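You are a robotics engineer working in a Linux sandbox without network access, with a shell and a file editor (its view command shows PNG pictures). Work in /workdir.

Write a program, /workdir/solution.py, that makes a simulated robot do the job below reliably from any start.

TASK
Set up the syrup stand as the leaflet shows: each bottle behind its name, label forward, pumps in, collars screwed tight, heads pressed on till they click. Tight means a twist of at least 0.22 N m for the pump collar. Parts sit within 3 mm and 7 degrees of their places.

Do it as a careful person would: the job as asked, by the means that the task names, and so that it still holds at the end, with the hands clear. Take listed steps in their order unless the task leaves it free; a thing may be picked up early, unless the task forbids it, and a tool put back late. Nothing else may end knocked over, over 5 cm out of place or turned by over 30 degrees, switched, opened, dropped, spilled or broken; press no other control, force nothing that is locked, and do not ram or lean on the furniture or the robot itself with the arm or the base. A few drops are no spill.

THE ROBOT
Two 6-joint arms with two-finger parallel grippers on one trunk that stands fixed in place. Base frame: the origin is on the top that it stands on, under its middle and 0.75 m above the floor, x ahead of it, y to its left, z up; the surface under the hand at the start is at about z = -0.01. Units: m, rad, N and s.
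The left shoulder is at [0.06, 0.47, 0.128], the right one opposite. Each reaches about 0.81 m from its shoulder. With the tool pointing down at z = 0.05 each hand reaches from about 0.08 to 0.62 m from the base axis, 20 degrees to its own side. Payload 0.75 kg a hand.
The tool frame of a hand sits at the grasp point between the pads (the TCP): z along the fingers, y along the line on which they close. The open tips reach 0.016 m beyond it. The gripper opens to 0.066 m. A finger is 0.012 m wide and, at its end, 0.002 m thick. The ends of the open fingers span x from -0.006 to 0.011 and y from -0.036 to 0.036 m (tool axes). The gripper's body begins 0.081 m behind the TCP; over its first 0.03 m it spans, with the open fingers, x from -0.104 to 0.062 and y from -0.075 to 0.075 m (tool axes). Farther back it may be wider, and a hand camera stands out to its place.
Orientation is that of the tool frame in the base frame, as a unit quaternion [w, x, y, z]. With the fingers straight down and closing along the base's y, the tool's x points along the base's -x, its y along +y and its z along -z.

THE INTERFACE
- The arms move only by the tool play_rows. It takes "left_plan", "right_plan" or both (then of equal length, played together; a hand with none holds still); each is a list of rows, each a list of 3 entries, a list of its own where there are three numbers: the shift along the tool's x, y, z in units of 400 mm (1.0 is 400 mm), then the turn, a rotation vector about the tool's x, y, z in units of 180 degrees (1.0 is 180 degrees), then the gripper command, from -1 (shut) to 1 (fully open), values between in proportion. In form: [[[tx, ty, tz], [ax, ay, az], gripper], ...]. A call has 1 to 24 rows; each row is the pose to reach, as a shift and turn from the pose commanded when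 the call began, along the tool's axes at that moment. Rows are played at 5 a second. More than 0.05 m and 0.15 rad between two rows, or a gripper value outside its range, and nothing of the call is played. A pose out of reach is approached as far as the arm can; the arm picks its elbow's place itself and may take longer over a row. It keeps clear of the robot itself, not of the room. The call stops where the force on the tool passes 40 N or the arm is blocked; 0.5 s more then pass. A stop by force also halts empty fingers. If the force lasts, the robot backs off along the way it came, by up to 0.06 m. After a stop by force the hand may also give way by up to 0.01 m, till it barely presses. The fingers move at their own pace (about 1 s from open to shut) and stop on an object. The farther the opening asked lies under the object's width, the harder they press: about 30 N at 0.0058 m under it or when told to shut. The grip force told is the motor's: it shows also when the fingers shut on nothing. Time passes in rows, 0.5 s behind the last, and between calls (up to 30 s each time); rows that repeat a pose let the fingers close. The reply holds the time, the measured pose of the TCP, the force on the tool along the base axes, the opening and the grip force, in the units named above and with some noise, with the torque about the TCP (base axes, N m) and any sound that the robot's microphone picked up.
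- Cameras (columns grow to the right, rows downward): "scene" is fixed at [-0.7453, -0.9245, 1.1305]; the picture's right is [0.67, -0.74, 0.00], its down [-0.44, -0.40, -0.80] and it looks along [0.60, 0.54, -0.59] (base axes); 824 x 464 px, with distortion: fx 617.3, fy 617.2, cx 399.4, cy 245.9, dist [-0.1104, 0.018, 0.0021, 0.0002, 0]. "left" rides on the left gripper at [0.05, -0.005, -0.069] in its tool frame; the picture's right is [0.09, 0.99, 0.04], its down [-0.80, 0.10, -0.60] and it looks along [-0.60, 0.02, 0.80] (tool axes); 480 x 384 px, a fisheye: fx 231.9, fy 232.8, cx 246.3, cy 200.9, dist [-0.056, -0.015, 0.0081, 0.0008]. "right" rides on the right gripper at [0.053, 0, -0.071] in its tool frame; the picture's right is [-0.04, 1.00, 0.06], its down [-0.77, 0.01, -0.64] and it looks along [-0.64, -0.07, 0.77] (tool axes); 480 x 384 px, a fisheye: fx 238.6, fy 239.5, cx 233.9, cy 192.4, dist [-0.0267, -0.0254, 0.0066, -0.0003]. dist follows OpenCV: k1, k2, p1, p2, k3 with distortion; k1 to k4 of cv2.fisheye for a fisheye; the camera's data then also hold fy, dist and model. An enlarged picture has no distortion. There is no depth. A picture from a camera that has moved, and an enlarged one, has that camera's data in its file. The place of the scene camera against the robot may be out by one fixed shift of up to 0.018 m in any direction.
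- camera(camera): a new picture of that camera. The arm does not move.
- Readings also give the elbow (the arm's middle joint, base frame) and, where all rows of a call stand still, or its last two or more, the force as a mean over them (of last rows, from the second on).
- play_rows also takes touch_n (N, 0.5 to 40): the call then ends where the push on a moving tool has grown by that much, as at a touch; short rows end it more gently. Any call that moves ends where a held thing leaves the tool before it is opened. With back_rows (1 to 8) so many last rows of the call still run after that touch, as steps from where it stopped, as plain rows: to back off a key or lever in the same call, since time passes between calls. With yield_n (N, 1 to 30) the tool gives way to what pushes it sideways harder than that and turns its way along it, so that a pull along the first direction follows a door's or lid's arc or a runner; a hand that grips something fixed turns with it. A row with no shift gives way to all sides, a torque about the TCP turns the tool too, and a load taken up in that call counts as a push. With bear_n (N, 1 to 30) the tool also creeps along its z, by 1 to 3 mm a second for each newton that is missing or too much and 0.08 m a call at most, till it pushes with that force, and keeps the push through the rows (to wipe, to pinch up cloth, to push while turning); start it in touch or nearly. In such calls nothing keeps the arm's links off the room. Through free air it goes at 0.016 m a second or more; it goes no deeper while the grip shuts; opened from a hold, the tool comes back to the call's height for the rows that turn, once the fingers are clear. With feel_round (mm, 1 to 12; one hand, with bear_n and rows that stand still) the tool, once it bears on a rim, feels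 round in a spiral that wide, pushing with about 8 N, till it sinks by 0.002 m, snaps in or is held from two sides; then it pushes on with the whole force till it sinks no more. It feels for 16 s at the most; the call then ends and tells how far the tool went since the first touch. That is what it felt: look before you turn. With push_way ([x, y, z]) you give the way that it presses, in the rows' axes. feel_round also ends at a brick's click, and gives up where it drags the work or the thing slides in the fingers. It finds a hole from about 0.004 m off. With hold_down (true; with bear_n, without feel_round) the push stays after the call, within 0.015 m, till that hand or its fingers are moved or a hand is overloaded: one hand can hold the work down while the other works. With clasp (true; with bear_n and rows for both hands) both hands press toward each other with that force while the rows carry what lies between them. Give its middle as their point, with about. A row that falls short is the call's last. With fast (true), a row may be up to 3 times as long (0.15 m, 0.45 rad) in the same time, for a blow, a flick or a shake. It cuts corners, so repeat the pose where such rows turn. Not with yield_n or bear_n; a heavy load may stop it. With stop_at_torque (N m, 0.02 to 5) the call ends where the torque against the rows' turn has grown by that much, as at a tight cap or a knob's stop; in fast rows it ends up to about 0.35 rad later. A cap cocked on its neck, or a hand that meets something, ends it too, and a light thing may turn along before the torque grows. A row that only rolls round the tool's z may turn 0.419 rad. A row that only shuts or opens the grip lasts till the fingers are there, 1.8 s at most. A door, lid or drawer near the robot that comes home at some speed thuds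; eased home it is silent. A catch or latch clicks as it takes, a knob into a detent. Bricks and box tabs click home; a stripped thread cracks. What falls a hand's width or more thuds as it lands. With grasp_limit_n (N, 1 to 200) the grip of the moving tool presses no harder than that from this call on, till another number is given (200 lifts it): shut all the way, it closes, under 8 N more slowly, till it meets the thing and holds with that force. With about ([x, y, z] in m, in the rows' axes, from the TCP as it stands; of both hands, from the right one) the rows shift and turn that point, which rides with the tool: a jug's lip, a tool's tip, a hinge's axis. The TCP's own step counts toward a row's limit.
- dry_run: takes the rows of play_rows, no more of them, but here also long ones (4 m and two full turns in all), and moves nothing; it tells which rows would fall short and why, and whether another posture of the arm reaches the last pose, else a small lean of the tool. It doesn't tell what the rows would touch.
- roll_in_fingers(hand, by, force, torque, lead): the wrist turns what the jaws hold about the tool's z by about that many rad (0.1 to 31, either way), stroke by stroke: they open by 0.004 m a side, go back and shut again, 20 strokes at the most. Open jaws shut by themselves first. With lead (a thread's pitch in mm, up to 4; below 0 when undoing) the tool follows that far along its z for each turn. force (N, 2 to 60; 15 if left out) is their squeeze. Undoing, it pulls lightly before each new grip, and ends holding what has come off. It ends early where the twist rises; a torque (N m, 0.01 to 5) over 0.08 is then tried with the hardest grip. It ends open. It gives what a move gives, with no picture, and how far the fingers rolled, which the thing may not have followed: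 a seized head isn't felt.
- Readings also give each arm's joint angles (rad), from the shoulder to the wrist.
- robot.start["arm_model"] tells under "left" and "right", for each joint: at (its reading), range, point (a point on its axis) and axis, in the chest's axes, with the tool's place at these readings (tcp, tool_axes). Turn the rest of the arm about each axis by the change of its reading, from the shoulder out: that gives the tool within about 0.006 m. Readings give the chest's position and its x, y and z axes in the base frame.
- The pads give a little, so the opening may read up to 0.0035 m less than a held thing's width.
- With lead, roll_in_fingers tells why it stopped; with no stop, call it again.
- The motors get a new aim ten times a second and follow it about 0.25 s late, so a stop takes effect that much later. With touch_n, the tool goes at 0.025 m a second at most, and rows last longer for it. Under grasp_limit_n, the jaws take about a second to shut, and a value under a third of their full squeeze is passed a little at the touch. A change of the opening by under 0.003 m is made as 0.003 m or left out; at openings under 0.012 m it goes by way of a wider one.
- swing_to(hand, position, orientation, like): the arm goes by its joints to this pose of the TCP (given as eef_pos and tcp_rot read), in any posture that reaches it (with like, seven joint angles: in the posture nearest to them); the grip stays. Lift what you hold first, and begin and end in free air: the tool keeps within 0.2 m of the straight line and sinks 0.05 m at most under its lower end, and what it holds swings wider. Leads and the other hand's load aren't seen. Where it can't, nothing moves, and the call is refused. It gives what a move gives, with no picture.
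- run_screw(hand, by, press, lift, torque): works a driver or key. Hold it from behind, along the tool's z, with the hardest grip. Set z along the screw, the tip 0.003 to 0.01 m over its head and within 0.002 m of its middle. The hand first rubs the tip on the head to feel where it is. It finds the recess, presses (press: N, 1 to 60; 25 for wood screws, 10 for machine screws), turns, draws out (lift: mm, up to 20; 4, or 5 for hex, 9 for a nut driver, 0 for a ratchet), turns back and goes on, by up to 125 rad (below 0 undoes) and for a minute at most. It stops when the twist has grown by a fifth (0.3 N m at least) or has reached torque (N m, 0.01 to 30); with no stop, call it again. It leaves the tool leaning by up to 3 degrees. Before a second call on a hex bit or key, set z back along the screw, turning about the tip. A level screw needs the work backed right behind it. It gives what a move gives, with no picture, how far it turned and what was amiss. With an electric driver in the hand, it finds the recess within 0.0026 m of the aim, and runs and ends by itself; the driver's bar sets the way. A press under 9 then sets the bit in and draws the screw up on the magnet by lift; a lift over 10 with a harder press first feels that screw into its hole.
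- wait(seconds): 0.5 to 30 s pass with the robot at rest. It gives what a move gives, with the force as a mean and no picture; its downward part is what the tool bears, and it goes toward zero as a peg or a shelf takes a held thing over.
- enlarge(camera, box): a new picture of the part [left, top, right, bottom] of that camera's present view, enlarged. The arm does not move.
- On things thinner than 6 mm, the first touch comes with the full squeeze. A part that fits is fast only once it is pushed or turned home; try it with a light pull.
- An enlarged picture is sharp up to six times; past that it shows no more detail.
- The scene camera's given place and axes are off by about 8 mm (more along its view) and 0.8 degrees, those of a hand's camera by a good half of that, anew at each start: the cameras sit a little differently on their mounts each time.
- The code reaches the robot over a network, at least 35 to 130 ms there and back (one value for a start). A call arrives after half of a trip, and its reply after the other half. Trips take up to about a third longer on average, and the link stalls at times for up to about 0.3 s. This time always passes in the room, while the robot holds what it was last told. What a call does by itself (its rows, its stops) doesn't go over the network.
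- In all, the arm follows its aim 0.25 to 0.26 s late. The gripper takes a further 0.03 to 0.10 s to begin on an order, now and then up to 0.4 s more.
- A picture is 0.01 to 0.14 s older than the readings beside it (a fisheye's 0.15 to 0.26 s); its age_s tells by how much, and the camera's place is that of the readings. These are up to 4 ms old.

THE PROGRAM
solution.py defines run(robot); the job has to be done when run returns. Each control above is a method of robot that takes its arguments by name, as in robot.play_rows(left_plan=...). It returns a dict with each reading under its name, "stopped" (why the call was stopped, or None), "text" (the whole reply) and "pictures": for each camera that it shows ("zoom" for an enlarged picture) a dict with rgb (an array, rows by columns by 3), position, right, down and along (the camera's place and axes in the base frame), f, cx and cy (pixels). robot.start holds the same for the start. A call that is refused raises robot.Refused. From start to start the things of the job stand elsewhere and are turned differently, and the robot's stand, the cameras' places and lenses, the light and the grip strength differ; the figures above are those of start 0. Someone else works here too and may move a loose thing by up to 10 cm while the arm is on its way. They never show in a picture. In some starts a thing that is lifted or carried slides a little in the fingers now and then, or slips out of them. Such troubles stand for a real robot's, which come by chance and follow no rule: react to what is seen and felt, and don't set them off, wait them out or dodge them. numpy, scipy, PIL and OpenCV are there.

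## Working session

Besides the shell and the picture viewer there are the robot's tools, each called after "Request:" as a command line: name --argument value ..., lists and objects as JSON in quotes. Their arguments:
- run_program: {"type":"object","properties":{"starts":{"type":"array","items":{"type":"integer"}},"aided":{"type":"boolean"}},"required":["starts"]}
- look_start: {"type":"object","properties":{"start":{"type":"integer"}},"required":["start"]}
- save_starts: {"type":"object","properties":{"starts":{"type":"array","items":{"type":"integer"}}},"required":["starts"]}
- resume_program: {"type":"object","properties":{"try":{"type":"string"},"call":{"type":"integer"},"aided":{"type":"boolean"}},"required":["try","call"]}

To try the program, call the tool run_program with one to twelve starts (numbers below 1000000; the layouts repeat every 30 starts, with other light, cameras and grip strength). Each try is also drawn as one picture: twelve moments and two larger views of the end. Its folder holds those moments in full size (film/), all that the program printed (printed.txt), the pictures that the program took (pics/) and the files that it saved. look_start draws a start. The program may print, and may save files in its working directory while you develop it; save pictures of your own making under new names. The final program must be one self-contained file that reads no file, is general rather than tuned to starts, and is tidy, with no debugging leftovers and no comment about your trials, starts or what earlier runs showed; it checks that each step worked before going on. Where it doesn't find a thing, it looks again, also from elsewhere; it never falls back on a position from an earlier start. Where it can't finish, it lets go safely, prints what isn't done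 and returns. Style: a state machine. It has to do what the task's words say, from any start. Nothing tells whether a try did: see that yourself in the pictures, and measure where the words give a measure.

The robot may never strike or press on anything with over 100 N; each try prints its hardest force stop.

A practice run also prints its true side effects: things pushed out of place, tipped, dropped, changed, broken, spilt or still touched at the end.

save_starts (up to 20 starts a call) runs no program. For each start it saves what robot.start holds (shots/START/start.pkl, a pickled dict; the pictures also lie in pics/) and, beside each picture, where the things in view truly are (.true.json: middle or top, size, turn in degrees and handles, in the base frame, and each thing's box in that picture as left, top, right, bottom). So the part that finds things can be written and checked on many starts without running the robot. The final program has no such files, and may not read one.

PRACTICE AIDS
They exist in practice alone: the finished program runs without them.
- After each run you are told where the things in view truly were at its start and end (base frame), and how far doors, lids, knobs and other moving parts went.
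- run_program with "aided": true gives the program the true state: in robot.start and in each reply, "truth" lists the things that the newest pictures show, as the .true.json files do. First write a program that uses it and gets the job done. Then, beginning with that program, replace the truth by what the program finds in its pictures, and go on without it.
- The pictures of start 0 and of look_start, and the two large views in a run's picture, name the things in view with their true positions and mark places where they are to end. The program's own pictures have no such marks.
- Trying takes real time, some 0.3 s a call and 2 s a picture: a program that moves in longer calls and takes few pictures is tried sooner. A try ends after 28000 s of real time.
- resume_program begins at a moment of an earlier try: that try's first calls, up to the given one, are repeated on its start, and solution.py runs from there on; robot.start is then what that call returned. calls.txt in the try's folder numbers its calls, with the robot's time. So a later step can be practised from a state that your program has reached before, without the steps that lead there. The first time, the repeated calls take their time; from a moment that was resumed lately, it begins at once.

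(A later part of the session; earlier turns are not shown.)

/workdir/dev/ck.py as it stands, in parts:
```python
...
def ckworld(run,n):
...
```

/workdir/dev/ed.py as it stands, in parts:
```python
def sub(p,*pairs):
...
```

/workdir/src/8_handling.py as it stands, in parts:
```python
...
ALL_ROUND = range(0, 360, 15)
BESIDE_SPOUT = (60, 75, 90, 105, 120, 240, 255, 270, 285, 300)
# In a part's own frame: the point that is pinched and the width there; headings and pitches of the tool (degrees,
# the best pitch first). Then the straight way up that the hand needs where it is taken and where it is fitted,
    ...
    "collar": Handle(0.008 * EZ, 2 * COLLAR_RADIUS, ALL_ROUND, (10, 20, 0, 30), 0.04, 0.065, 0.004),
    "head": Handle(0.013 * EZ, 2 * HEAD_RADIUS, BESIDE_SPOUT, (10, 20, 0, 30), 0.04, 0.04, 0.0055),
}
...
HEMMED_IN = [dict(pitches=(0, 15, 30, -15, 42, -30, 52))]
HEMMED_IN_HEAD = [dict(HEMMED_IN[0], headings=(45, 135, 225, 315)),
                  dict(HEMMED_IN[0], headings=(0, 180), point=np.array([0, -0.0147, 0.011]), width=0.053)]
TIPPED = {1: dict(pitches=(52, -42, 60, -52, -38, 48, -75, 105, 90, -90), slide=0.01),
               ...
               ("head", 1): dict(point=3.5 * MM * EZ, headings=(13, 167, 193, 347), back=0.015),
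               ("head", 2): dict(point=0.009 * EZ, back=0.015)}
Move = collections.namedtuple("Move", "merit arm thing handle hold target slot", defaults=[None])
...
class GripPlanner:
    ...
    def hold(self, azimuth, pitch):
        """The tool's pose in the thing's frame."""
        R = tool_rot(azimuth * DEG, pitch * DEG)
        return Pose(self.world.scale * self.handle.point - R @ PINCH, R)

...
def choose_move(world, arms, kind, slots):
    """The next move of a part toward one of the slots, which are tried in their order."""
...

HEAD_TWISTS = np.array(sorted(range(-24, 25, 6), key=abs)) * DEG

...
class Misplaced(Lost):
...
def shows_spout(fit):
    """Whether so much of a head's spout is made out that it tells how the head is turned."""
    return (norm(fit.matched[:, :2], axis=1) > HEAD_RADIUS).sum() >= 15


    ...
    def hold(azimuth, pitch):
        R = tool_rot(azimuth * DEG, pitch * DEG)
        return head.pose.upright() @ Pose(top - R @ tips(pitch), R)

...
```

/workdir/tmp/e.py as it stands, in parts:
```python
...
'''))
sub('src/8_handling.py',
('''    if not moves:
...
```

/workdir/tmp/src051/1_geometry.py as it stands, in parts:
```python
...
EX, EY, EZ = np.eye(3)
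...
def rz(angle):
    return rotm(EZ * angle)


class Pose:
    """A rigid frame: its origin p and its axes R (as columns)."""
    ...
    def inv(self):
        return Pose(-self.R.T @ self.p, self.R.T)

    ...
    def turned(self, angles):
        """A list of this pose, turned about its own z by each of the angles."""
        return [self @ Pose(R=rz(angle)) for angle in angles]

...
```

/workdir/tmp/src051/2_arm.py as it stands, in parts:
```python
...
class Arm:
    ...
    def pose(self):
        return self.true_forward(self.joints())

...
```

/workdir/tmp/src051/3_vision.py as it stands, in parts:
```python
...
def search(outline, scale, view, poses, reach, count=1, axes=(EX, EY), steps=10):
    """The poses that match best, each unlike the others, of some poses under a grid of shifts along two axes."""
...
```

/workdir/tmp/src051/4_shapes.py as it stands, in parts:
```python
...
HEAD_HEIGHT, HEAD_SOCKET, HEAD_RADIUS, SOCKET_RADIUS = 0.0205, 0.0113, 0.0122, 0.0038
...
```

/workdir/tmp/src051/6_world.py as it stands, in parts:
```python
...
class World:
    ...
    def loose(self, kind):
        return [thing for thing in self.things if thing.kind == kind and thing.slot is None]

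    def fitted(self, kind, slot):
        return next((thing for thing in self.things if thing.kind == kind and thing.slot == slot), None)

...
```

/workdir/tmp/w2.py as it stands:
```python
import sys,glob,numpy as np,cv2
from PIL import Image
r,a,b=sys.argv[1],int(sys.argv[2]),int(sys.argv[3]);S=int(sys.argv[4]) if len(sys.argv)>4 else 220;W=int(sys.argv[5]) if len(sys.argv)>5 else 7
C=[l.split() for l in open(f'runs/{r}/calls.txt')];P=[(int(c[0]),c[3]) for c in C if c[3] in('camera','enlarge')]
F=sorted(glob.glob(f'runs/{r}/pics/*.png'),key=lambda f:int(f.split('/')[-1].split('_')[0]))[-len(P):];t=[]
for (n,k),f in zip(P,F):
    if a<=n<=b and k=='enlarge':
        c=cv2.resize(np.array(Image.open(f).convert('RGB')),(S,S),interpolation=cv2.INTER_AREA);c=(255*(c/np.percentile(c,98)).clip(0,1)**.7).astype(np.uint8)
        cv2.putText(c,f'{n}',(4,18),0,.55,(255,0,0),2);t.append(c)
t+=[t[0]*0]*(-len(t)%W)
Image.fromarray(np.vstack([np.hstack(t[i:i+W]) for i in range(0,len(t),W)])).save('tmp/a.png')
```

Request:
run_program --starts '[158,166,167,168,169,170,171,172,173,174,175,176]'

```text
start 158: the program ran to its end; ended at 1290 s after 760 calls; force stops 0; side effects: none; picture: runs/051_start158/film.png
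truly, at the start (base frame, m): vanilla syrup bottle middle [0.337, 0.137, 0.056], turned 146.0 degrees; syrup pump middle [0.318, -0.417, 0.081], turned 27.0 degrees; cherry syrup bottle middle [0.45, 0.076, 0.056], turned -121.0 degrees; syrup pump middle [0.365, -0.395, 0.081], turned 161.0 degrees; mint syrup bottle middle [0.177, 0.197, 0.056], turned -118.0 degrees; syrup pump middle [0.411, -0.372, 0.081], turned 154.0 degrees; pump collar middle [0.178, 0.008, 0.007], turned -104.0 degrees; pump head middle [0.255, -0.144, 0.009], turned 43.0 degrees; pump collar middle [0.294, 0.054, 0.007], turned -122.0 degrees; pump head middle [0.156, -0.167, 0.009], turned -57.0 degrees; pump collar middle [0.203, -0.114, 0.007], turned -77.0 degrees; pump head middle [0.202, -0.29, 0.009], turned -115.0 degrees; pump holder middle [0.365, -0.395, 0.055], turned 26.0 degrees; rubber bellows middle [0.374, 0.416, 0.015], turned -141.0 degrees; bean hopper middle [0.484, 0.439, 0.024], turned -151.0 degrees; coffee grinder base middle [0.445, 0.583, 0.082], turned -100.0 degrees
truly, at the end (base frame, m): vanilla syrup bottle middle [0.375, -0.025, 0.065], turned -101.0 degrees; syrup pump middle [0.375, -0.026, 0.092], turned 17.0 degrees; cherry syrup bottle middle [0.361, -0.101, 0.065], turned -101.0 degrees; syrup pump middle [0.361, -0.101, 0.092], turned 110.0 degrees; mint syrup bottle middle [0.349, -0.176, 0.065], turned -102.0 degrees; syrup pump middle [0.348, -0.176, 0.092], turned 71.0 degrees; pump collar middle [0.375, -0.025, 0.12], turned -81.0 degrees; pump head middle [0.335, -0.174, 0.165], turned -100.0 degrees; pump collar middle [0.361, -0.101, 0.12], turned 83.0 degrees; pump head middle [0.347, -0.099, 0.165], turned -101.0 degrees; pump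 collar middle [0.349, -0.176, 0.12], turned 126.0 degrees; pump head middle [0.361, -0.023, 0.164], turned -100.0 degrees; copper grounds spout middle [0.287, 0.474, 0.019], turned -55.0 degrees; pump holder middle [0.365, -0.395, 0.055], turned 26.0 degrees; timer knob middle [0.23, 0.388, 0.008], turned -143.0 degrees; rubber bellows middle [0.374, 0.416, 0.015], turned -141.0 degrees
The syrup stand is set up.

start 166: the program ran to its end; ended at 1250 s after 739 calls; force stops 0; side effects: none; picture: runs/051_start166/film.png
truly, at the start (base frame, m): vanilla syrup bottle middle [0.303, 0.315, 0.058], turned 87.0 degrees; syrup pump middle [0.343, -0.26, 0.084], turned -66.0 degrees; cherry syrup bottle middle [0.385, 0.211, 0.058], turned -93.0 degrees; syrup pump middle [0.394, -0.275, 0.084], turned 157.0 degrees; mint syrup bottle middle [0.199, 0.146, 0.058], turned -70.0 degrees; syrup pump middle [0.445, -0.291, 0.084], turned 65.0 degrees; pump collar middle [0.187, -0.148, 0.007], turned 57.0 degrees; pump head middle [0.317, -0.042, 0.01], turned 89.0 degrees; pump collar middle [0.282, 0.077, 0.007], turned -80.0 degrees; pump head middle [0.243, -0.058, 0.01], turned -65.0 degrees; pump collar middle [0.282, 0.003, 0.007], turned -102.0 degrees; pump head middle [0.29, 0.149, 0.01], turned -28.0 degrees; pump holder middle [0.394, -0.275, 0.057], turned -17.0 degrees; syrup stand middle [0.417, 0.025, 0.015], turned -91.0 degrees; syrup stand leaflet middle [0.607, 0.166, 0.132], turned -89.0 degrees; wooden hopper lid middle [0.318, 0.423, 0.009], turned -54.0 degrees
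truly, at the end (base frame, m): vanilla syrup bottle middle [0.427, 0.104, 0.068], turned -93.0 degrees; syrup pump middle [0.427, 0.025, 0.095], turned -8.0 degrees; cherry syrup bottle middle [0.426, 0.025, 0.068], turned -92.0 degrees; syrup pump middle [0.423, -0.054, 0.095], turned -174.0 degrees; mint syrup bottle middle [0.424, -0.055, 0.068], turned -91.0 degrees; syrup pump middle [0.427, 0.104, 0.095], turned 0.0 degrees; pump collar middle [0.426, 0.025, 0.123], turned 74.0 degrees; pump head middle [0.409, -0.055, 0.169], turned -90.0 degrees; pump collar middle [0.427, 0.104, 0.123], turned 103.0 degrees; pump head middle [0.412, 0.025, 0.169], turned -91.0 degrees; pump collar middle [0.424, -0.055, 0.123], turned -172.0 degrees; pump head middle [0.413, 0.104, 0.169], turned -91.0 degrees; timer knob middle [0.259, 0.47, 0.008], turned -79.0 degrees; wooden hopper lid middle [0.318, 0.423, 0.009], turned -54.0 degrees; rubber bellows middle [0.316, 0.54, 0.017], turned -60.0 degrees; copper grounds spout middle [0.224, 0.57, 0.018], turned -123.0 degrees
Setback: the collar is not where it was.
The syrup stand is set up.

start 167: the program ran to its end; ended at 1243 s after 747 calls; force stops 0; side effects: none; picture: runs/051_start167/film.png
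truly, at the start (base frame, m): vanilla syrup bottle middle [0.455, 0.284, 0.053], turned -57.0 degrees; syrup pump middle [0.375, -0.312, 0.079], turned -45.0 degrees; cherry syrup bottle middle [0.329, 0.191, 0.053], turned -94.0 degrees; syrup pump middle [0.427, -0.315, 0.079], turned 61.0 degrees; mint syrup bottle middle [0.413, 0.204, 0.053], turned -97.0 degrees; syrup pump middle [0.48, -0.319, 0.079], turned 4.0 degrees; pump collar middle [0.186, 0.031, 0.003], turned -95.0 degrees; pump head middle [0.279, -0.058, 0.005], turned -101.0 degrees; pump collar middle [0.295, 0.122, 0.003], turned -104.0 degrees; pump head middle [0.228, -0.122, 0.005], turned -84.0 degrees; pump collar middle [0.221, -0.182, 0.003], turned -97.0 degrees; pump head middle [0.298, 0.055, 0.005], turned 0.0 degrees; pump holder middle [0.427, -0.315, 0.052], turned -4.0 degrees; syrup stand middle [0.398, -0.004, 0.01], turned -90.0 degrees; syrup stand leaflet middle [0.576, 0.029, 0.127], turned -91.0 degrees; wooden hopper lid middle [0.313, 0.422, 0.005], turned -103.0 degrees
truly, at the end (base frame, m): vanilla syrup bottle middle [0.406, 0.076, 0.063], turned -90.0 degrees; syrup pump middle [0.405, -0.003, 0.091], turned 18.0 degrees; cherry syrup bottle middle [0.406, -0.003, 0.063], turned -91.0 degrees; syrup pump middle [0.406, -0.083, 0.091], turned 77.0 degrees; mint syrup bottle middle [0.407, -0.083, 0.063], turned -91.0 degrees; syrup pump middle [0.405, 0.076, 0.091], turned -52.0 degrees; pump collar middle [0.406, 0.076, 0.118], turned -158.0 degrees; pump head middle [0.391, 0.076, 0.164], turned -91.0 degrees; pump collar middle [0.407, -0.083, 0.118], turned -169.0 degrees; pump head middle [0.392, -0.083, 0.164], turned -90.0 degrees; pump collar middle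 [0.406, -0.003, 0.118], turned -177.0 degrees; pump head middle [0.391, -0.003, 0.164], turned -91.0 degrees; timer knob middle [0.247, 0.452, 0.003], turned -60.0 degrees; wooden hopper lid middle [0.313, 0.422, 0.005], turned -103.0 degrees; copper grounds spout middle [0.222, 0.533, 0.013], turned -55.0 degrees; rubber bellows middle [0.352, 0.522, 0.012], turned -108.0 degrees
The syrup stand is set up.

start 168: the program ran to its end; ended at 1186 s after 699 calls; force stops 0; side effects: none; picture: runs/051_start168/film.png
truly, at the start (base frame, m): vanilla syrup bottle middle [0.16, 0.012, 0.049], turned -105.0 degrees; syrup pump middle [0.486, -0.428, 0.075], turned 58.0 degrees; cherry syrup bottle middle [0.359, 0.033, 0.049], turned -64.0 degrees; syrup pump middle [0.537, -0.437, 0.075], turned 179.0 degrees; mint syrup bottle middle [0.25, 0.154, 0.049], turned -48.0 degrees; syrup pump middle [0.589, -0.445, 0.075], turned -52.0 degrees; pump collar middle [0.212, -0.162, -0.001], turned -70.0 degrees; pump head middle [0.243, -0.249, 0.002], turned -20.0 degrees; pump collar middle [0.318, -0.095, -0.001], turned -103.0 degrees; pump head middle [0.301, -0.15, 0.002], turned -96.0 degrees; pump collar middle [0.334, -0.206, -0.001], turned 157.0 degrees; pump head middle [0.321, -0.367, 0.002], turned -69.0 degrees; coffee grinder base middle [0.318, 0.561, 0.065], turned -112.0 degrees; bean hopper middle [0.388, 0.404, 0.017], turned -86.0 degrees; pump holder middle [0.537, -0.437, 0.048], turned -9.0 degrees; rubber bellows middle [0.265, 0.387, 0.01], turned -82.0 degrees
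truly, at the end (base frame, m): vanilla syrup bottle middle [0.412, -0.057, 0.059], turned -81.0 degrees; syrup pump middle [0.413, -0.057, 0.086], turned 123.0 degrees; cherry syrup bottle middle [0.427, -0.133, 0.059], turned -80.0 degrees; mint syrup bottle middle [0.442, -0.21, 0.059], turned -79.0 degrees; syrup pump middle [0.443, -0.21, 0.086], turned -89.0 degrees; pump collar middle [0.412, -0.057, 0.114], turned 19.0 degrees; pump head middle [0.412, -0.136, 0.159], turned -81.0 degrees; pump collar middle [0.442, -0.21, 0.114], turned -28.0 degrees; pump head middle [0.399, -0.059, 0.159], turned -79.0 degrees; pump collar middle [0.427, -0.133, 0.114], turned -130.0 degrees; pump head middle [0.429, -0.213, 0.159], turned -79.0 degrees; rubber bellows middle [0.265, 0.387, 0.01], turned -82.0 degrees; copper grounds spout middle [0.18, 0.37, 0.009], turned -50.0 degrees; coffee grinder base middle [0.318, 0.561, 0.065], turned -112.0 degrees; bean hopper middle [0.388, 0.404, 0.017], turned -86.0 degrees; timer knob middle [0.136, 0.312, 0.0], turned -72.0 degrees
The syrup stand is set up.

start 169: the program ran to its end; ended at 1277 s after 771 calls; force stops 0; side effects: none; picture: runs/051_start169/film.png
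truly, at the start (base frame, m): vanilla syrup bottle middle [0.357, 0.309, 0.048], turned -161.0 degrees; syrup pump middle [0.361, -0.247, 0.073], turned -17.0 degrees; cherry syrup bottle middle [0.284, 0.223, 0.048], turned -79.0 degrees; syrup pump middle [0.41, -0.266, 0.073], turned 173.0 degrees; mint syrup bottle middle [0.459, 0.215, 0.048], turned -91.0 degrees; syrup pump middle [0.458, -0.285, 0.073], turned -175.0 degrees; pump collar middle [0.327, 0.131, -0.002], turned -85.0 degrees; pump head middle [0.312, 0.008, 0.0], turned -100.0 degrees; pump collar middle [0.288, 0.07, -0.002], turned -81.0 degrees; pump head middle [0.232, -0.083, 0.0], turned -106.0 degrees; pump collar middle [0.28, -0.036, -0.002], turned -85.0 degrees; pump head middle [0.226, -0.183, 0.0], turned -95.0 degrees; syrup stand middle [0.411, -0.017, 0.005], turned -94.0 degrees; pump holder middle [0.41, -0.266, 0.047], turned -21.0 degrees; syrup stand leaflet middle [0.624, -0.014, 0.123], turned -89.0 degrees; wooden hopper lid middle [0.347, 0.421, 0.0], turned -49.0 degrees
truly, at the end (base frame, m): vanilla syrup bottle middle [0.425, 0.061, 0.057], turned -95.0 degrees; syrup pump middle [0.419, -0.018, 0.085], turned 40.0 degrees; cherry syrup bottle middle [0.419, -0.018, 0.057], turned -95.0 degrees; syrup pump middle [0.413, -0.095, 0.085], turned -156.0 degrees; mint syrup bottle middle [0.413, -0.095, 0.057], turned -96.0 degrees; syrup pump middle [0.425, 0.06, 0.085], turned -165.0 degrees; pump collar middle [0.413, -0.095, 0.112], turned -102.0 degrees; pump head middle [0.405, -0.017, 0.157], turned -93.0 degrees; pump collar middle [0.419, -0.018, 0.112], turned -6.0 degrees; pump head middle [0.411, 0.062, 0.157], turned -95.0 degrees; pump collar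 middle [0.425, 0.061, 0.112], turned 4.0 degrees; pump head middle [0.399, -0.094, 0.157], turned -93.0 degrees; timer knob middle [0.219, 0.471, 0.0], turned -70.0 degrees; copper grounds spout middle [0.216, 0.536, 0.011], turned -51.0 degrees; wooden hopper lid middle [0.347, 0.421, 0.0], turned -49.0 degrees; rubber bellows middle [0.356, 0.533, 0.009], turned -92.0 degrees
Setback: the left arm was stopped: stopped in row 5 (left hand): the held thing left the tool; the commanded pose is now the measured one.
The syrup stand is set up.

start 170: the program ran to its end; ended at 1224 s after 685 calls; force stops 0; side effects: none; picture: runs/051_start170/film.png
truly, at the start (base frame, m): vanilla syrup bottle middle [0.313, 0.145, 0.052], turned -22.0 degrees; syrup pump middle [0.149, -0.303, 0.078], turned -66.0 degrees; cherry syrup bottle middle [0.211, 0.228, 0.052], turned -94.0 degrees; syrup pump middle [0.197, -0.328, 0.078], turned 7.0 degrees; mint syrup bottle middle [0.313, 0.224, 0.052], turned -98.0 degrees; syrup pump middle [0.245, -0.352, 0.078], turned 84.0 degrees; pump collar middle [0.161, 0.167, 0.001], turned 80.0 degrees; pump head middle [0.097, 0.094, 0.003], turned 3.0 degrees; pump collar middle [0.109, -0.057, 0.001], turned -100.0 degrees; pump head middle [0.174, -0.231, 0.003], turned -83.0 degrees; pump collar middle [0.163, 0.092, 0.001], turned -76.0 degrees; pump head middle [0.108, -0.165, 0.003], turned -148.0 degrees; syrup stand leaflet middle [0.485, 0.067, 0.125], turned -102.0 degrees; pump holder middle [0.197, -0.328, 0.051], turned -27.0 degrees; syrup stand middle [0.249, -0.033, 0.008], turned -96.0 degrees; finger guard middle [0.389, 0.389, 0.006], turned -145.0 degrees
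truly, at the end (base frame, m): vanilla syrup bottle middle [0.266, 0.045, 0.062], turned -97.0 degrees; cherry syrup bottle middle [0.258, -0.034, 0.062], turned -98.0 degrees; syrup pump middle [0.258, -0.033, 0.09], turned 27.0 degrees; mint syrup bottle middle [0.249, -0.114, 0.062], turned -98.0 degrees; syrup pump middle [0.25, -0.114, 0.09], turned 73.0 degrees; pump collar middle [0.266, 0.045, 0.118], turned -43.0 degrees; pump head middle [0.252, 0.047, 0.165], turned -97.0 degrees; pump collar middle [0.258, -0.034, 0.118], turned 145.0 degrees; pump head middle [0.235, -0.112, 0.165], turned -97.0 degrees; pump collar middle [0.249, -0.114, 0.118], turned 156.0 degrees; pump head middle [0.243, -0.032, 0.166], turned -96.0 degrees; pump holder middle [0.198, -0.327, 0.051], turned -26.0 degrees; wooden hopper lid middle [0.293, 0.403, 0.002], turned -57.0 degrees; rubber bellows middle [0.314, 0.529, 0.008], turned -103.0 degrees; copper grounds spout middle [0.226, 0.577, 0.013], turned -106.0 degrees; timer knob middle [0.173, 0.527, 0.002], turned -114.0 degrees
The syrup stand is set up.

start 171: the program ran to its end; ended at 1282 s after 752 calls; force stops 0; side effects: none; picture: runs/051_start171/film.png
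truly, at the start (base frame, m): vanilla syrup bottle middle [0.452, 0.139, 0.056], turned -162.0 degrees; syrup pump middle [0.247, -0.4, 0.082], turned 24.0 degrees; cherry syrup bottle middle [0.318, 0.24, 0.056], turned -77.0 degrees; syrup pump middle [0.294, -0.375, 0.082], turned 117.0 degrees; mint syrup bottle middle [0.2, 0.09, 0.056], turned -81.0 degrees; syrup pump middle [0.34, -0.351, 0.082], turned -95.0 degrees; pump collar middle [0.364, 0.076, 0.006], turned -72.0 degrees; pump head middle [0.267, -0.136, 0.008], turned -85.0 degrees; pump collar middle [0.258, -0.004, 0.006], turned -92.0 degrees; pump head middle [0.18, -0.142, 0.008], turned -85.0 degrees; pump collar middle [0.259, -0.067, 0.006], turned 159.0 degrees; pump head middle [0.301, -0.207, 0.008], turned -129.0 degrees; pump holder middle [0.294, -0.375, 0.055], turned 28.0 degrees; syrup stand middle [0.396, -0.092, 0.013], turned -89.0 degrees; syrup stand leaflet middle [0.57, -0.164, 0.13], turned -89.0 degrees; wooden hopper lid middle [0.322, 0.321, 0.008], turned -115.0 degrees
truly, at the end (base frame, m): vanilla syrup bottle middle [0.404, -0.012, 0.066], turned -91.0 degrees; cherry syrup bottle middle [0.404, -0.093, 0.066], turned -90.0 degrees; mint syrup bottle middle [0.405, -0.171, 0.066], turned -91.0 degrees; syrup pump middle [0.405, -0.171, 0.094], turned -168.0 degrees; pump collar middle [0.405, -0.171, 0.122], turned 101.0 degrees; pump head middle [0.39, -0.093, 0.168], turned -89.0 degrees; pump collar middle [0.404, -0.093, 0.122], turned 174.0 degrees; pump head middle [0.391, -0.172, 0.168], turned -87.0 degrees; pump collar middle [0.404, -0.012, 0.122], turned 0.0 degrees; pump head middle [0.389, -0.013, 0.168], turned -89.0 degrees; pump holder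 middle [0.294, -0.375, 0.055], turned 28.0 degrees; copper grounds spout middle [0.208, 0.508, 0.018], turned -59.0 degrees; rubber bellows middle [0.319, 0.457, 0.014], turned -89.0 degrees; timer knob middle [0.273, 0.371, 0.007], turned -123.0 degrees; wooden hopper lid middle [0.322, 0.321, 0.008], turned -115.0 degrees; bean hopper middle [0.404, 0.463, 0.022], turned -89.0 degrees
Setback: the head is not where it was.
The syrup stand is set up.

start 172: the program ran to its end; ended at 1359 s after 775 calls; force stops 0; side effects: none; picture: runs/051_start172/film.png
truly, at the start (base frame, m): vanilla syrup bottle middle [0.294, 0.2, 0.048], turned -102.0 degrees; syrup pump middle [0.247, -0.352, 0.073], turned 54.0 degrees; cherry syrup bottle middle [0.428, 0.138, 0.048], turned -134.0 degrees; syrup pump middle [0.293, -0.373, 0.073], turned -114.0 degrees; mint syrup bottle middle [0.122, 0.039, 0.048], turned -115.0 degrees; syrup pump middle [0.34, -0.394, 0.073], turned -179.0 degrees; pump collar middle [0.357, 0.073, 0.0], turned -98.0 degrees; pump head middle [0.28, -0.084, 0.002], turned 34.0 degrees; pump collar middle [0.268, -0.011, 0.0], turned -99.0 degrees; pump head middle [0.26, -0.151, 0.002], turned -63.0 degrees; pump collar middle [0.218, -0.086, 0.0], turned -54.0 degrees; pump head middle [0.143, -0.237, 0.002], turned -116.0 degrees; pump holder middle [0.293, -0.373, 0.047], turned -24.0 degrees; syrup stand middle [0.373, -0.092, 0.006], turned -94.0 degrees; syrup stand leaflet middle [0.591, -0.085, 0.124], turned -93.0 degrees; wooden hopper lid middle [0.341, 0.328, 0.002], turned -54.0 degrees
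truly, at the end (base frame, m): vanilla syrup bottle middle [0.386, -0.017, 0.057], turned -96.0 degrees; syrup pump middle [0.386, -0.017, 0.084], turned 102.0 degrees; cherry syrup bottle middle [0.381, -0.092, 0.057], turned -96.0 degrees; syrup pump middle [0.381, -0.092, 0.084], turned -95.0 degrees; mint syrup bottle middle [0.377, -0.167, 0.057], turned -95.0 degrees; syrup pump middle [0.377, -0.168, 0.084], turned 163.0 degrees; pump collar middle [0.377, -0.167, 0.111], turned 110.0 degrees; pump head middle [0.367, -0.091, 0.156], turned -94.0 degrees; pump collar middle [0.381, -0.092, 0.111], turned 122.0 degrees; pump head middle [0.364, -0.163, 0.155], turned -109.0 degrees; pump collar middle [0.386, -0.017, 0.111], turned -59.0 degrees; pump head middle [0.372, -0.016, 0.155], turned -95.0 degrees; pump holder middle [0.293, -0.372, 0.047], turned -24.0 degrees; copper grounds spout middle [0.247, 0.456, 0.011], turned -123.0 degrees; timer knob middle [0.194, 0.386, 0.0], turned -40.0 degrees; rubber bellows middle [0.386, 0.47, 0.008], turned -85.0 degrees
Setback: the head doesn't sit right.
Setback: the head doesn't sit right.
Setback: the head doesn't sit right.
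Setback: the head doesn't sit right.
Setback: the head doesn't sit right.
Setback: the head doesn't sit right.
Not done: head 3. Last trouble: the head doesn't sit right.

start 173: the program ran to its end; ended at 1207 s after 714 calls; force stops 0; side effects: none; picture: runs/051_start173/film.png
truly, at the start (base frame, m): vanilla syrup bottle middle [0.245, 0.226, 0.047], turned 35.0 degrees; syrup pump middle [0.253, -0.377, 0.073], turned -38.0 degrees; cherry syrup bottle middle [0.292, 0.133, 0.047], turned -96.0 degrees; syrup pump middle [0.303, -0.39, 0.073], turned 75.0 degrees; mint syrup bottle middle [0.401, 0.157, 0.047], turned -113.0 degrees; syrup pump middle [0.353, -0.403, 0.073], turned -69.0 degrees; pump collar middle [0.276, 0.043, -0.002], turned -106.0 degrees; pump head middle [0.173, -0.013, 0.0], turned -27.0 degrees; pump collar middle [0.249, 0.003, -0.002], turned -101.0 degrees; pump head middle [0.261, -0.14, 0.0], turned -101.0 degrees; pump collar middle [0.236, -0.068, -0.002], turned -28.0 degrees; pump head middle [0.289, -0.303, 0.0], turned -76.0 degrees; pump holder middle [0.303, -0.39, 0.046], turned -15.0 degrees; syrup stand middle [0.366, -0.087, 0.005], turned -97.0 degrees; syrup stand leaflet middle [0.531, -0.137, 0.123], turned -99.0 degrees; wooden hopper lid middle [0.376, 0.333, 0.0], turned -62.0 degrees
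truly, at the end (base frame, m): vanilla syrup bottle middle [0.382, -0.011, 0.057], turned -97.0 degrees; syrup pump middle [0.382, -0.011, 0.084], turned -4.0 degrees; cherry syrup bottle middle [0.374, -0.089, 0.057], turned -98.0 degrees; syrup pump middle [0.373, -0.089, 0.084], turned 80.0 degrees; mint syrup bottle middle [0.364, -0.165, 0.057], turned -98.0 degrees; syrup pump middle [0.364, -0.165, 0.084], turned -109.0 degrees; pump collar middle [0.382, -0.011, 0.111], turned 71.0 degrees; pump head middle [0.368, -0.009, 0.156], turned -96.0 degrees; pump collar middle [0.364, -0.165, 0.111], turned -79.0 degrees; pump head middle [0.359, -0.088, 0.156], turned -97.0 degrees; pump collar middle [0.374, -0.089, 0.111], turned 25.0 degrees; pump head middle [0.35, -0.163, 0.155], turned -98.0 degrees; pump holder middle [0.303, -0.39, 0.046], turned -15.0 degrees; copper grounds spout middle [0.232, 0.505, 0.008], turned -80.0 degrees; rubber bellows middle [0.365, 0.438, 0.006], turned -107.0 degrees; timer knob middle [0.323, 0.377, -0.001], turned -122.0 degrees
The syrup stand is set up.

start 174: the program ran to its end; ended at 1242 s after 705 calls; force stops 0; side effects: none; picture: runs/051_start174/film.png
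truly, at the start (base frame, m): vanilla syrup bottle middle [0.182, 0.01, 0.051], turned -76.0 degrees; syrup pump middle [0.286, -0.348, 0.077], turned 150.0 degrees; cherry syrup bottle middle [0.403, 0.164, 0.051], turned -105.0 degrees; syrup pump middle [0.334, -0.368, 0.077], turned 112.0 degrees; mint syrup bottle middle [0.21, 0.271, 0.051], turned -48.0 degrees; syrup pump middle [0.382, -0.388, 0.077], turned 146.0 degrees; pump collar middle [0.325, -0.232, 0.001], turned -127.0 degrees; pump head middle [0.213, -0.065, 0.003], turned -99.0 degrees; pump collar middle [0.28, 0.06, 0.001], turned -117.0 degrees; pump head middle [0.223, -0.155, 0.003], turned -65.0 degrees; pump collar middle [0.274, 0.006, 0.001], turned -5.0 degrees; pump head middle [0.324, 0.156, 0.003], turned 175.0 degrees; bean hopper middle [0.39, 0.483, 0.017], turned -91.0 degrees; rubber bellows middle [0.306, 0.513, 0.011], turned -134.0 degrees; finger guard middle [0.455, 0.418, 0.007], turned -76.0 degrees; copper grounds spout middle [0.28, 0.446, 0.012], turned -120.0 degrees
truly, at the end (base frame, m): vanilla syrup bottle middle [0.387, 0.003, 0.061], turned -93.0 degrees; syrup pump middle [0.387, 0.003, 0.088], turned -148.0 degrees; cherry syrup bottle middle [0.384, -0.074, 0.061], turned -95.0 degrees; syrup pump middle [0.384, -0.075, 0.088], turned 138.0 degrees; mint syrup bottle middle [0.381, -0.152, 0.061], turned -95.0 degrees; syrup pump middle [0.381, -0.152, 0.088], turned 117.0 degrees; pump collar middle [0.387, 0.003, 0.116], turned -62.0 degrees; pump head middle [0.367, -0.151, 0.161], turned -93.0 degrees; pump collar middle [0.381, -0.152, 0.116], turned -114.0 degrees; pump head middle [0.37, -0.074, 0.162], turned -93.0 degrees; pump collar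 middle [0.384, -0.074, 0.116], turned 40.0 degrees; pump head middle [0.373, 0.004, 0.162], turned -94.0 degrees; pump holder middle [0.334, -0.368, 0.05], turned -22.0 degrees; copper grounds spout middle [0.28, 0.446, 0.012], turned -120.0 degrees; timer knob middle [0.23, 0.377, 0.002], turned -75.0 degrees; rubber bellows middle [0.306, 0.513, 0.011], turned -134.0 degrees
The syrup stand is set up.

start 175: the program ran to its end; ended at 1184 s after 679 calls; force stops 0; side effects: none; picture: runs/051_start175/film.png
truly, at the start (base frame, m): vanilla syrup bottle middle [0.359, 0.169, 0.055], turned -44.0 degrees; syrup pump middle [0.133, -0.287, 0.082], turned 89.0 degrees; cherry syrup bottle middle [0.274, 0.183, 0.055], turned -111.0 degrees; syrup pump middle [0.187, -0.295, 0.082], turned 5.0 degrees; mint syrup bottle middle [0.39, 0.284, 0.055], turned -114.0 degrees; syrup pump middle [0.241, -0.304, 0.082], turned -25.0 degrees; pump collar middle [0.122, 0.117, 0.003], turned -96.0 degrees; pump head middle [0.102, -0.107, 0.005], turned -79.0 degrees; pump collar middle [0.204, 0.057, 0.003], turned -124.0 degrees; pump head middle [0.171, -0.17, 0.005], turned -74.0 degrees; pump collar middle [0.13, -0.001, 0.003], turned -127.0 degrees; pump head middle [0.048, -0.178, 0.005], turned -127.0 degrees; syrup stand leaflet middle [0.493, -0.028, 0.127], turned -94.0 degrees; pump holder middle [0.187, -0.295, 0.054], turned -9.0 degrees; syrup stand middle [0.291, -0.056, 0.011], turned -97.0 degrees; wooden hopper lid middle [0.312, 0.373, 0.005], turned -101.0 degrees
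truly, at the end (base frame, m): vanilla syrup bottle middle [0.309, 0.024, 0.065], turned -97.0 degrees; syrup pump middle [0.309, 0.024, 0.094], turned 143.0 degrees; cherry syrup bottle middle [0.299, -0.057, 0.065], turned -98.0 degrees; syrup pump middle [0.299, -0.057, 0.094], turned 7.0 degrees; mint syrup bottle middle [0.289, -0.137, 0.065], turned -99.0 degrees; syrup pump middle [0.29, -0.137, 0.094], turned -51.0 degrees; pump collar middle [0.309, 0.024, 0.123], turned -130.0 degrees; pump head middle [0.275, -0.136, 0.17], turned -97.0 degrees; pump collar middle [0.289, -0.137, 0.123], turned -102.0 degrees; pump head middle [0.285, -0.056, 0.17], turned -98.0 degrees; pump collar middle [0.299, -0.057, 0.123], turned -88.0 degrees; pump head middle [0.294, 0.026, 0.17], turned -97.0 degrees; timer knob middle [0.242, 0.428, 0.003], turned -125.0 degrees; pump holder middle [0.187, -0.295, 0.054], turned -9.0 degrees; rubber bellows middle [0.331, 0.495, 0.013], turned -75.0 degrees; wooden hopper lid middle [0.312, 0.373, 0.005], turned -101.0 degrees
The syrup stand is set up.

start 176: the program ran to its end; ended at 1281 s after 731 calls; force stops 0; side effects: none; picture: runs/051_start176/film.png
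truly, at the start (base frame, m): vanilla syrup bottle middle [0.362, 0.146, 0.056], turned 6.0 degrees; syrup pump middle [0.221, -0.326, 0.081], turned -18.0 degrees; cherry syrup bottle middle [0.404, 0.224, 0.056], turned -78.0 degrees; syrup pump middle [0.273, -0.33, 0.081], turned -40.0 degrees; mint syrup bottle middle [0.149, 0.137, 0.056], turned -51.0 degrees; syrup pump middle [0.325, -0.335, 0.081], turned 56.0 degrees; pump collar middle [0.187, 0.08, 0.006], turned -109.0 degrees; pump head middle [0.204, -0.073, 0.008], turned -119.0 degrees; pump collar middle [0.247, 0.069, 0.006], turned -129.0 degrees; pump head middle [0.209, -0.163, 0.008], turned 17.0 degrees; pump collar middle [0.243, -0.036, 0.006], turned -132.0 degrees; pump head middle [0.308, -0.238, 0.008], turned -103.0 degrees; syrup stand middle [0.357, -0.066, 0.013], turned -90.0 degrees; pump holder middle [0.273, -0.33, 0.055], turned -5.0 degrees; syrup stand leaflet middle [0.539, -0.16, 0.13], turned -94.0 degrees; wooden hopper lid middle [0.346, 0.372, 0.008], turned -75.0 degrees
truly, at the end (base frame, m): vanilla syrup bottle middle [0.366, 0.013, 0.065], turned -91.0 degrees; syrup pump middle [0.365, 0.012, 0.093], turned 13.0 degrees; cherry syrup bottle middle [0.367, -0.065, 0.065], turned -91.0 degrees; syrup pump middle [0.367, -0.065, 0.093], turned -38.0 degrees; mint syrup bottle middle [0.366, -0.143, 0.065], turned -91.0 degrees; syrup pump middle [0.366, -0.143, 0.093], turned 14.0 degrees; pump collar middle [0.366, 0.013, 0.12], turned 58.0 degrees; pump head middle [0.351, 0.012, 0.165], turned -90.0 degrees; pump collar middle [0.367, -0.065, 0.12], turned 90.0 degrees; pump head middle [0.353, -0.066, 0.165], turned -89.0 degrees; pump collar middle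 [0.366, -0.143, 0.12], turned 49.0 degrees; pump head middle [0.352, -0.144, 0.166], turned -88.0 degrees; pump holder middle [0.273, -0.33, 0.055], turned -5.0 degrees; copper grounds spout middle [0.239, 0.508, 0.017], turned -122.0 degrees; timer knob middle [0.226, 0.429, 0.007], turned -64.0 degrees; rubber bellows middle [0.337, 0.489, 0.016], turned -95.0 degrees
The syrup stand is set up.
```

```bash
cd /workdir; awk '$4=="enlarge"||$4=="camera"{printf "%s%s ", $1,($4=="camera"?"c":"")}' runs/051_start172/calls.txt | tail -c 300; python3 tmp/w2.py 051_start172 670 735 300 5
```

```text
295 299 300 319 322 328 332 333 353 356 363 366 367 385 394 400 409 415 424 432 448 453 462 465 466 485 494 502 515 523 530 536 553 560 564 565 586 597 608 621 627 633 636 638 660 664 670 674 676 694 699 705 708 710 728 731 733 738 740 742 747 749 751 754 756 758 759 761 763 764 766 768 769 771 773 
```

View /workdir/tmp/a.png

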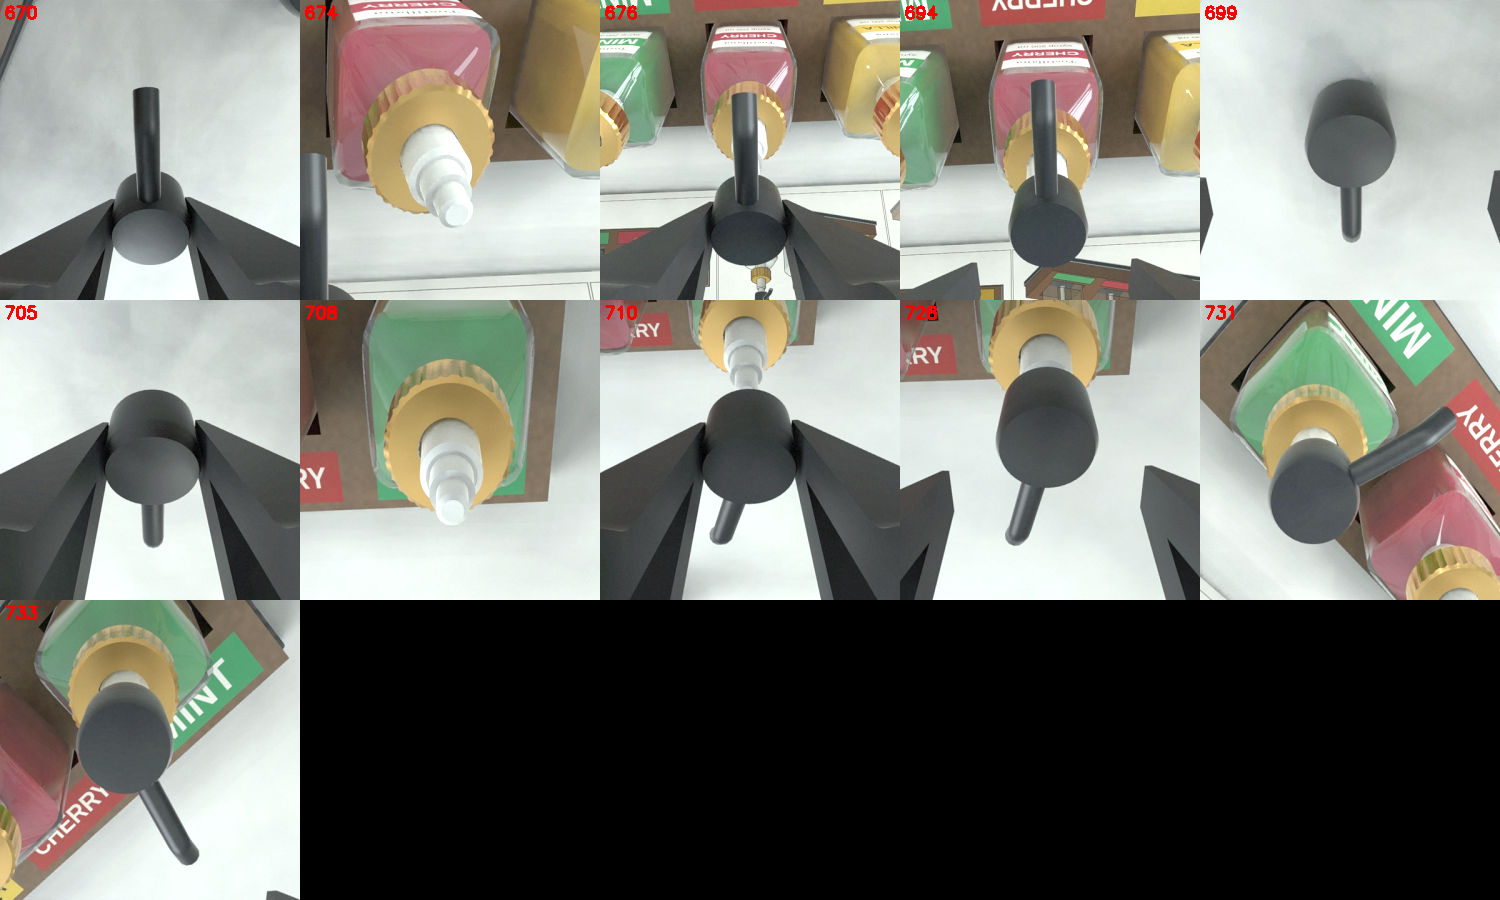

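```bash
cd /workdir; python3 - <<'E'
import sys; sys.path.insert(0,'dev')
from ed import sub
sub('src/8_handling.py',
("""BESIDE_SPOUT = (60, 75, 90, 105, 120, 240, 255, 270, 285, 300)
""","""# A head is fitted with its spout on the camera's side of the fingers, where it shows how the head is turned.
SPOUT_IN_FRONT, SPOUT_BEHIND = (60, 75, 90, 105, 120), (240, 255, 270, 285, 300)
"""),
("2 * HEAD_RADIUS, BESIDE_SPOUT,","2 * HEAD_RADIUS, SPOUT_IN_FRONT,"),
("""HEMMED_IN_HEAD = [dict(HEMMED_IN[0], headings=(45, 135, 225, 315)),
""","""HEMMED_IN_HEAD = [dict(HEMMED_IN[0], headings=SPOUT_BEHIND), dict(HEMMED_IN[0], headings=(45, 135, 225, 315)),
"""),
("""dict(point=0.009 * EZ, back=0.015)}""","""dict(point=0.009 * EZ, headings=SPOUT_IN_FRONT + SPOUT_BEHIND, back=0.015)}"""),
("range(-24, 25, 6)","range(-36, 37, 6)"),
("> HEAD_RADIUS).sum() >= 15","> HEAD_RADIUS).sum() > 5"))
E
./mk; python3 dev/lint.py; grep -n "BESIDE_SPOUT" src/*.py
cat > tmp/g7.py <<'E'
import sys,re,time; sys.path.insert(0,'dev')
from ck import *
import sol,multiprocessing as mp
def one(f):
    run=f.split('/')[1];L=open(f).read().split('\n');out=[]
    T=[int(l.split()[2]) for l in L if re.search(r'\] TAKE \d+ head',l)]
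    rng=np.random.default_rng(len(L))
    for n in T:
        for rand in (0,1,1) if n==T[-1] else (0,):
            try: w,arms,c=ckworld(run,n)
            except Exception as e: continue
            slots=[s for s in range(3) if not w.fitted('head',s)]
            if rand:
                for h in w.loose('head'): h.pose=h.pose@Pose(R=rz(rng.uniform(0,6.28)))
            t=time.process_time()
            try: m=choose_move(w,arms,'head',slots);r=[m.merit,-1 if m.slot is None else m.slot,(m.hold.inv().R@-EY)[0]]
            except Trouble: r=[0,-2,0]
            out.append([rand,c['move'][0],slots[0]]+r+[time.process_time()-t,int(run.split('start')[1]),n])
    return out
with mp.Pool(2) as P: R=np.array(sum(P.map(one,sorted(glob.glob('runs/03[356]_*/out.txt'))),[]),float)
for rand in (0,1):
    X=R[R[:,0]==rand];print(rand,len(X),'relay',(X[:,4]==-1).sum(),'none',(X[:,4]==-2).sum(),'merit',np.percentile(X[:,3],[0,10,50]),'time',X[:,6].max(),'front',X[X[:,4]>=0,5].min())
print(R[(R[:,4]<0)|(R[:,3]<.5)|(R[:,4]!=R[:,2])])
E
time python3 tmp/g7.py
```

```text
2361 solution.py
unused []
undefined []
0 120 relay 7 none 0 merit [0.07 0.31 0.94] time 2.8135254890000003 front 0.75
1 70 relay 3 none 0 merit [0.08 0.41 0.94] time 2.320449589 front 0.75
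[[  1.     0.43   0.     1.02   1.     0.95   0.34  44.   885.  ]
 [  0.     0.94   1.     0.5    2.     0.81   0.23  45.   675.  ]
 [  0.     0.5    1.     0.07  -1.     0.81   2.81  45.   714.  ]
 [  0.     0.77   1.     0.94   2.     0.81   0.16  46.   914.  ]
 [  1.     0.77   1.     0.88   2.     0.91   0.13  46.   914.  ]
 [  1.     0.77   1.     0.91   2.     0.81   0.14  46.   914.  ]
 [  0.     1.02   2.     0.46   2.     0.87   0.06  50.   679.  ]
 [  1.     0.94   2.     0.12  -1.     0.75   2.32  53.   686.  ]
 [  0.     1.02   2.     0.2   -1.    -0.71   2.46  56.   682.  ]
 [  1.     1.02   2.     0.08  -1.     0.97   1.54  56.   682.  ]
 [  0.     1.02   2.     0.47   2.     0.85   0.04  57.   681.  ]
 [  0.     1.02   0.     0.32   0.     0.91   0.12  58.   587.  ]
 [  0.     0.68   2.     0.41   2.     0.81   0.03  58.   649.  ]
 [  1.     0.68   2.     0.49   2.     0.97   0.04  58.   649.  ]
 [  1.     1.02   2.     0.31   2.     1.     0.04  61.   701.  ]
 [  0.     0.77   2.     0.31   2.     0.91   0.05  63.   705.  ]
 [  1.     0.77   2.     0.09   2.     0.97   1.93  63.   705.  ]
 [  0.     1.02   2.     0.31   2.     0.84   0.05  67.   727.  ]
 [  1.     1.02   2.     0.34   2.     0.85   0.05  67.   727.  ]
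 [  1.     1.02   2.     0.33   2.     0.81   0.04  67.   727.  ]
 [  1.     1.02   2.     0.08  -1.     0.84   0.91  71.   692.  ]
 [  0.     1.02   2.     0.16  -1.    -0.84   1.58 102.   639.  ]
 [  0.     0.94   2.     0.08  -1.     0.75   2.63 103.   686.  ]
 [  0.     0.77   2.     0.5    2.     0.91   0.07 106.   707.  ]
 [  0.     0.5    2.     0.24  -1.     0.85   0.1  106.   724.  ]
 [  0.     1.02   2.     0.07   2.     0.87   1.73  80.   641.  ]
 [  0.     0.94   2.     0.11   2.     0.87   1.7   80.   651.  ]
 [  0.     0.75   2.     0.1    2.     0.87   1.73  80.   660.  ]
 [  0.     0.71   2.     0.1    2.     0.87   1.71  80.   667.  ]
 [  1.     0.71   2.     0.42   2.     1.     0.03  80.   667.  ]
 [  0.     1.02   1.     0.98   2.     0.98   0.13  96.   751.  ]
 [  0.     0.98   1.     0.16  -1.     0.87   2.17  96.   783.  ]
 [  0.     0.18   1.     0.16  -1.     0.87   2.17  96.   790.  ]
 [  1.     0.17   1.     0.49   1.     0.91   0.05  96.   820.  ]]
real	0m23.424s
user	0m38.742s
sys	0m1.954s
```

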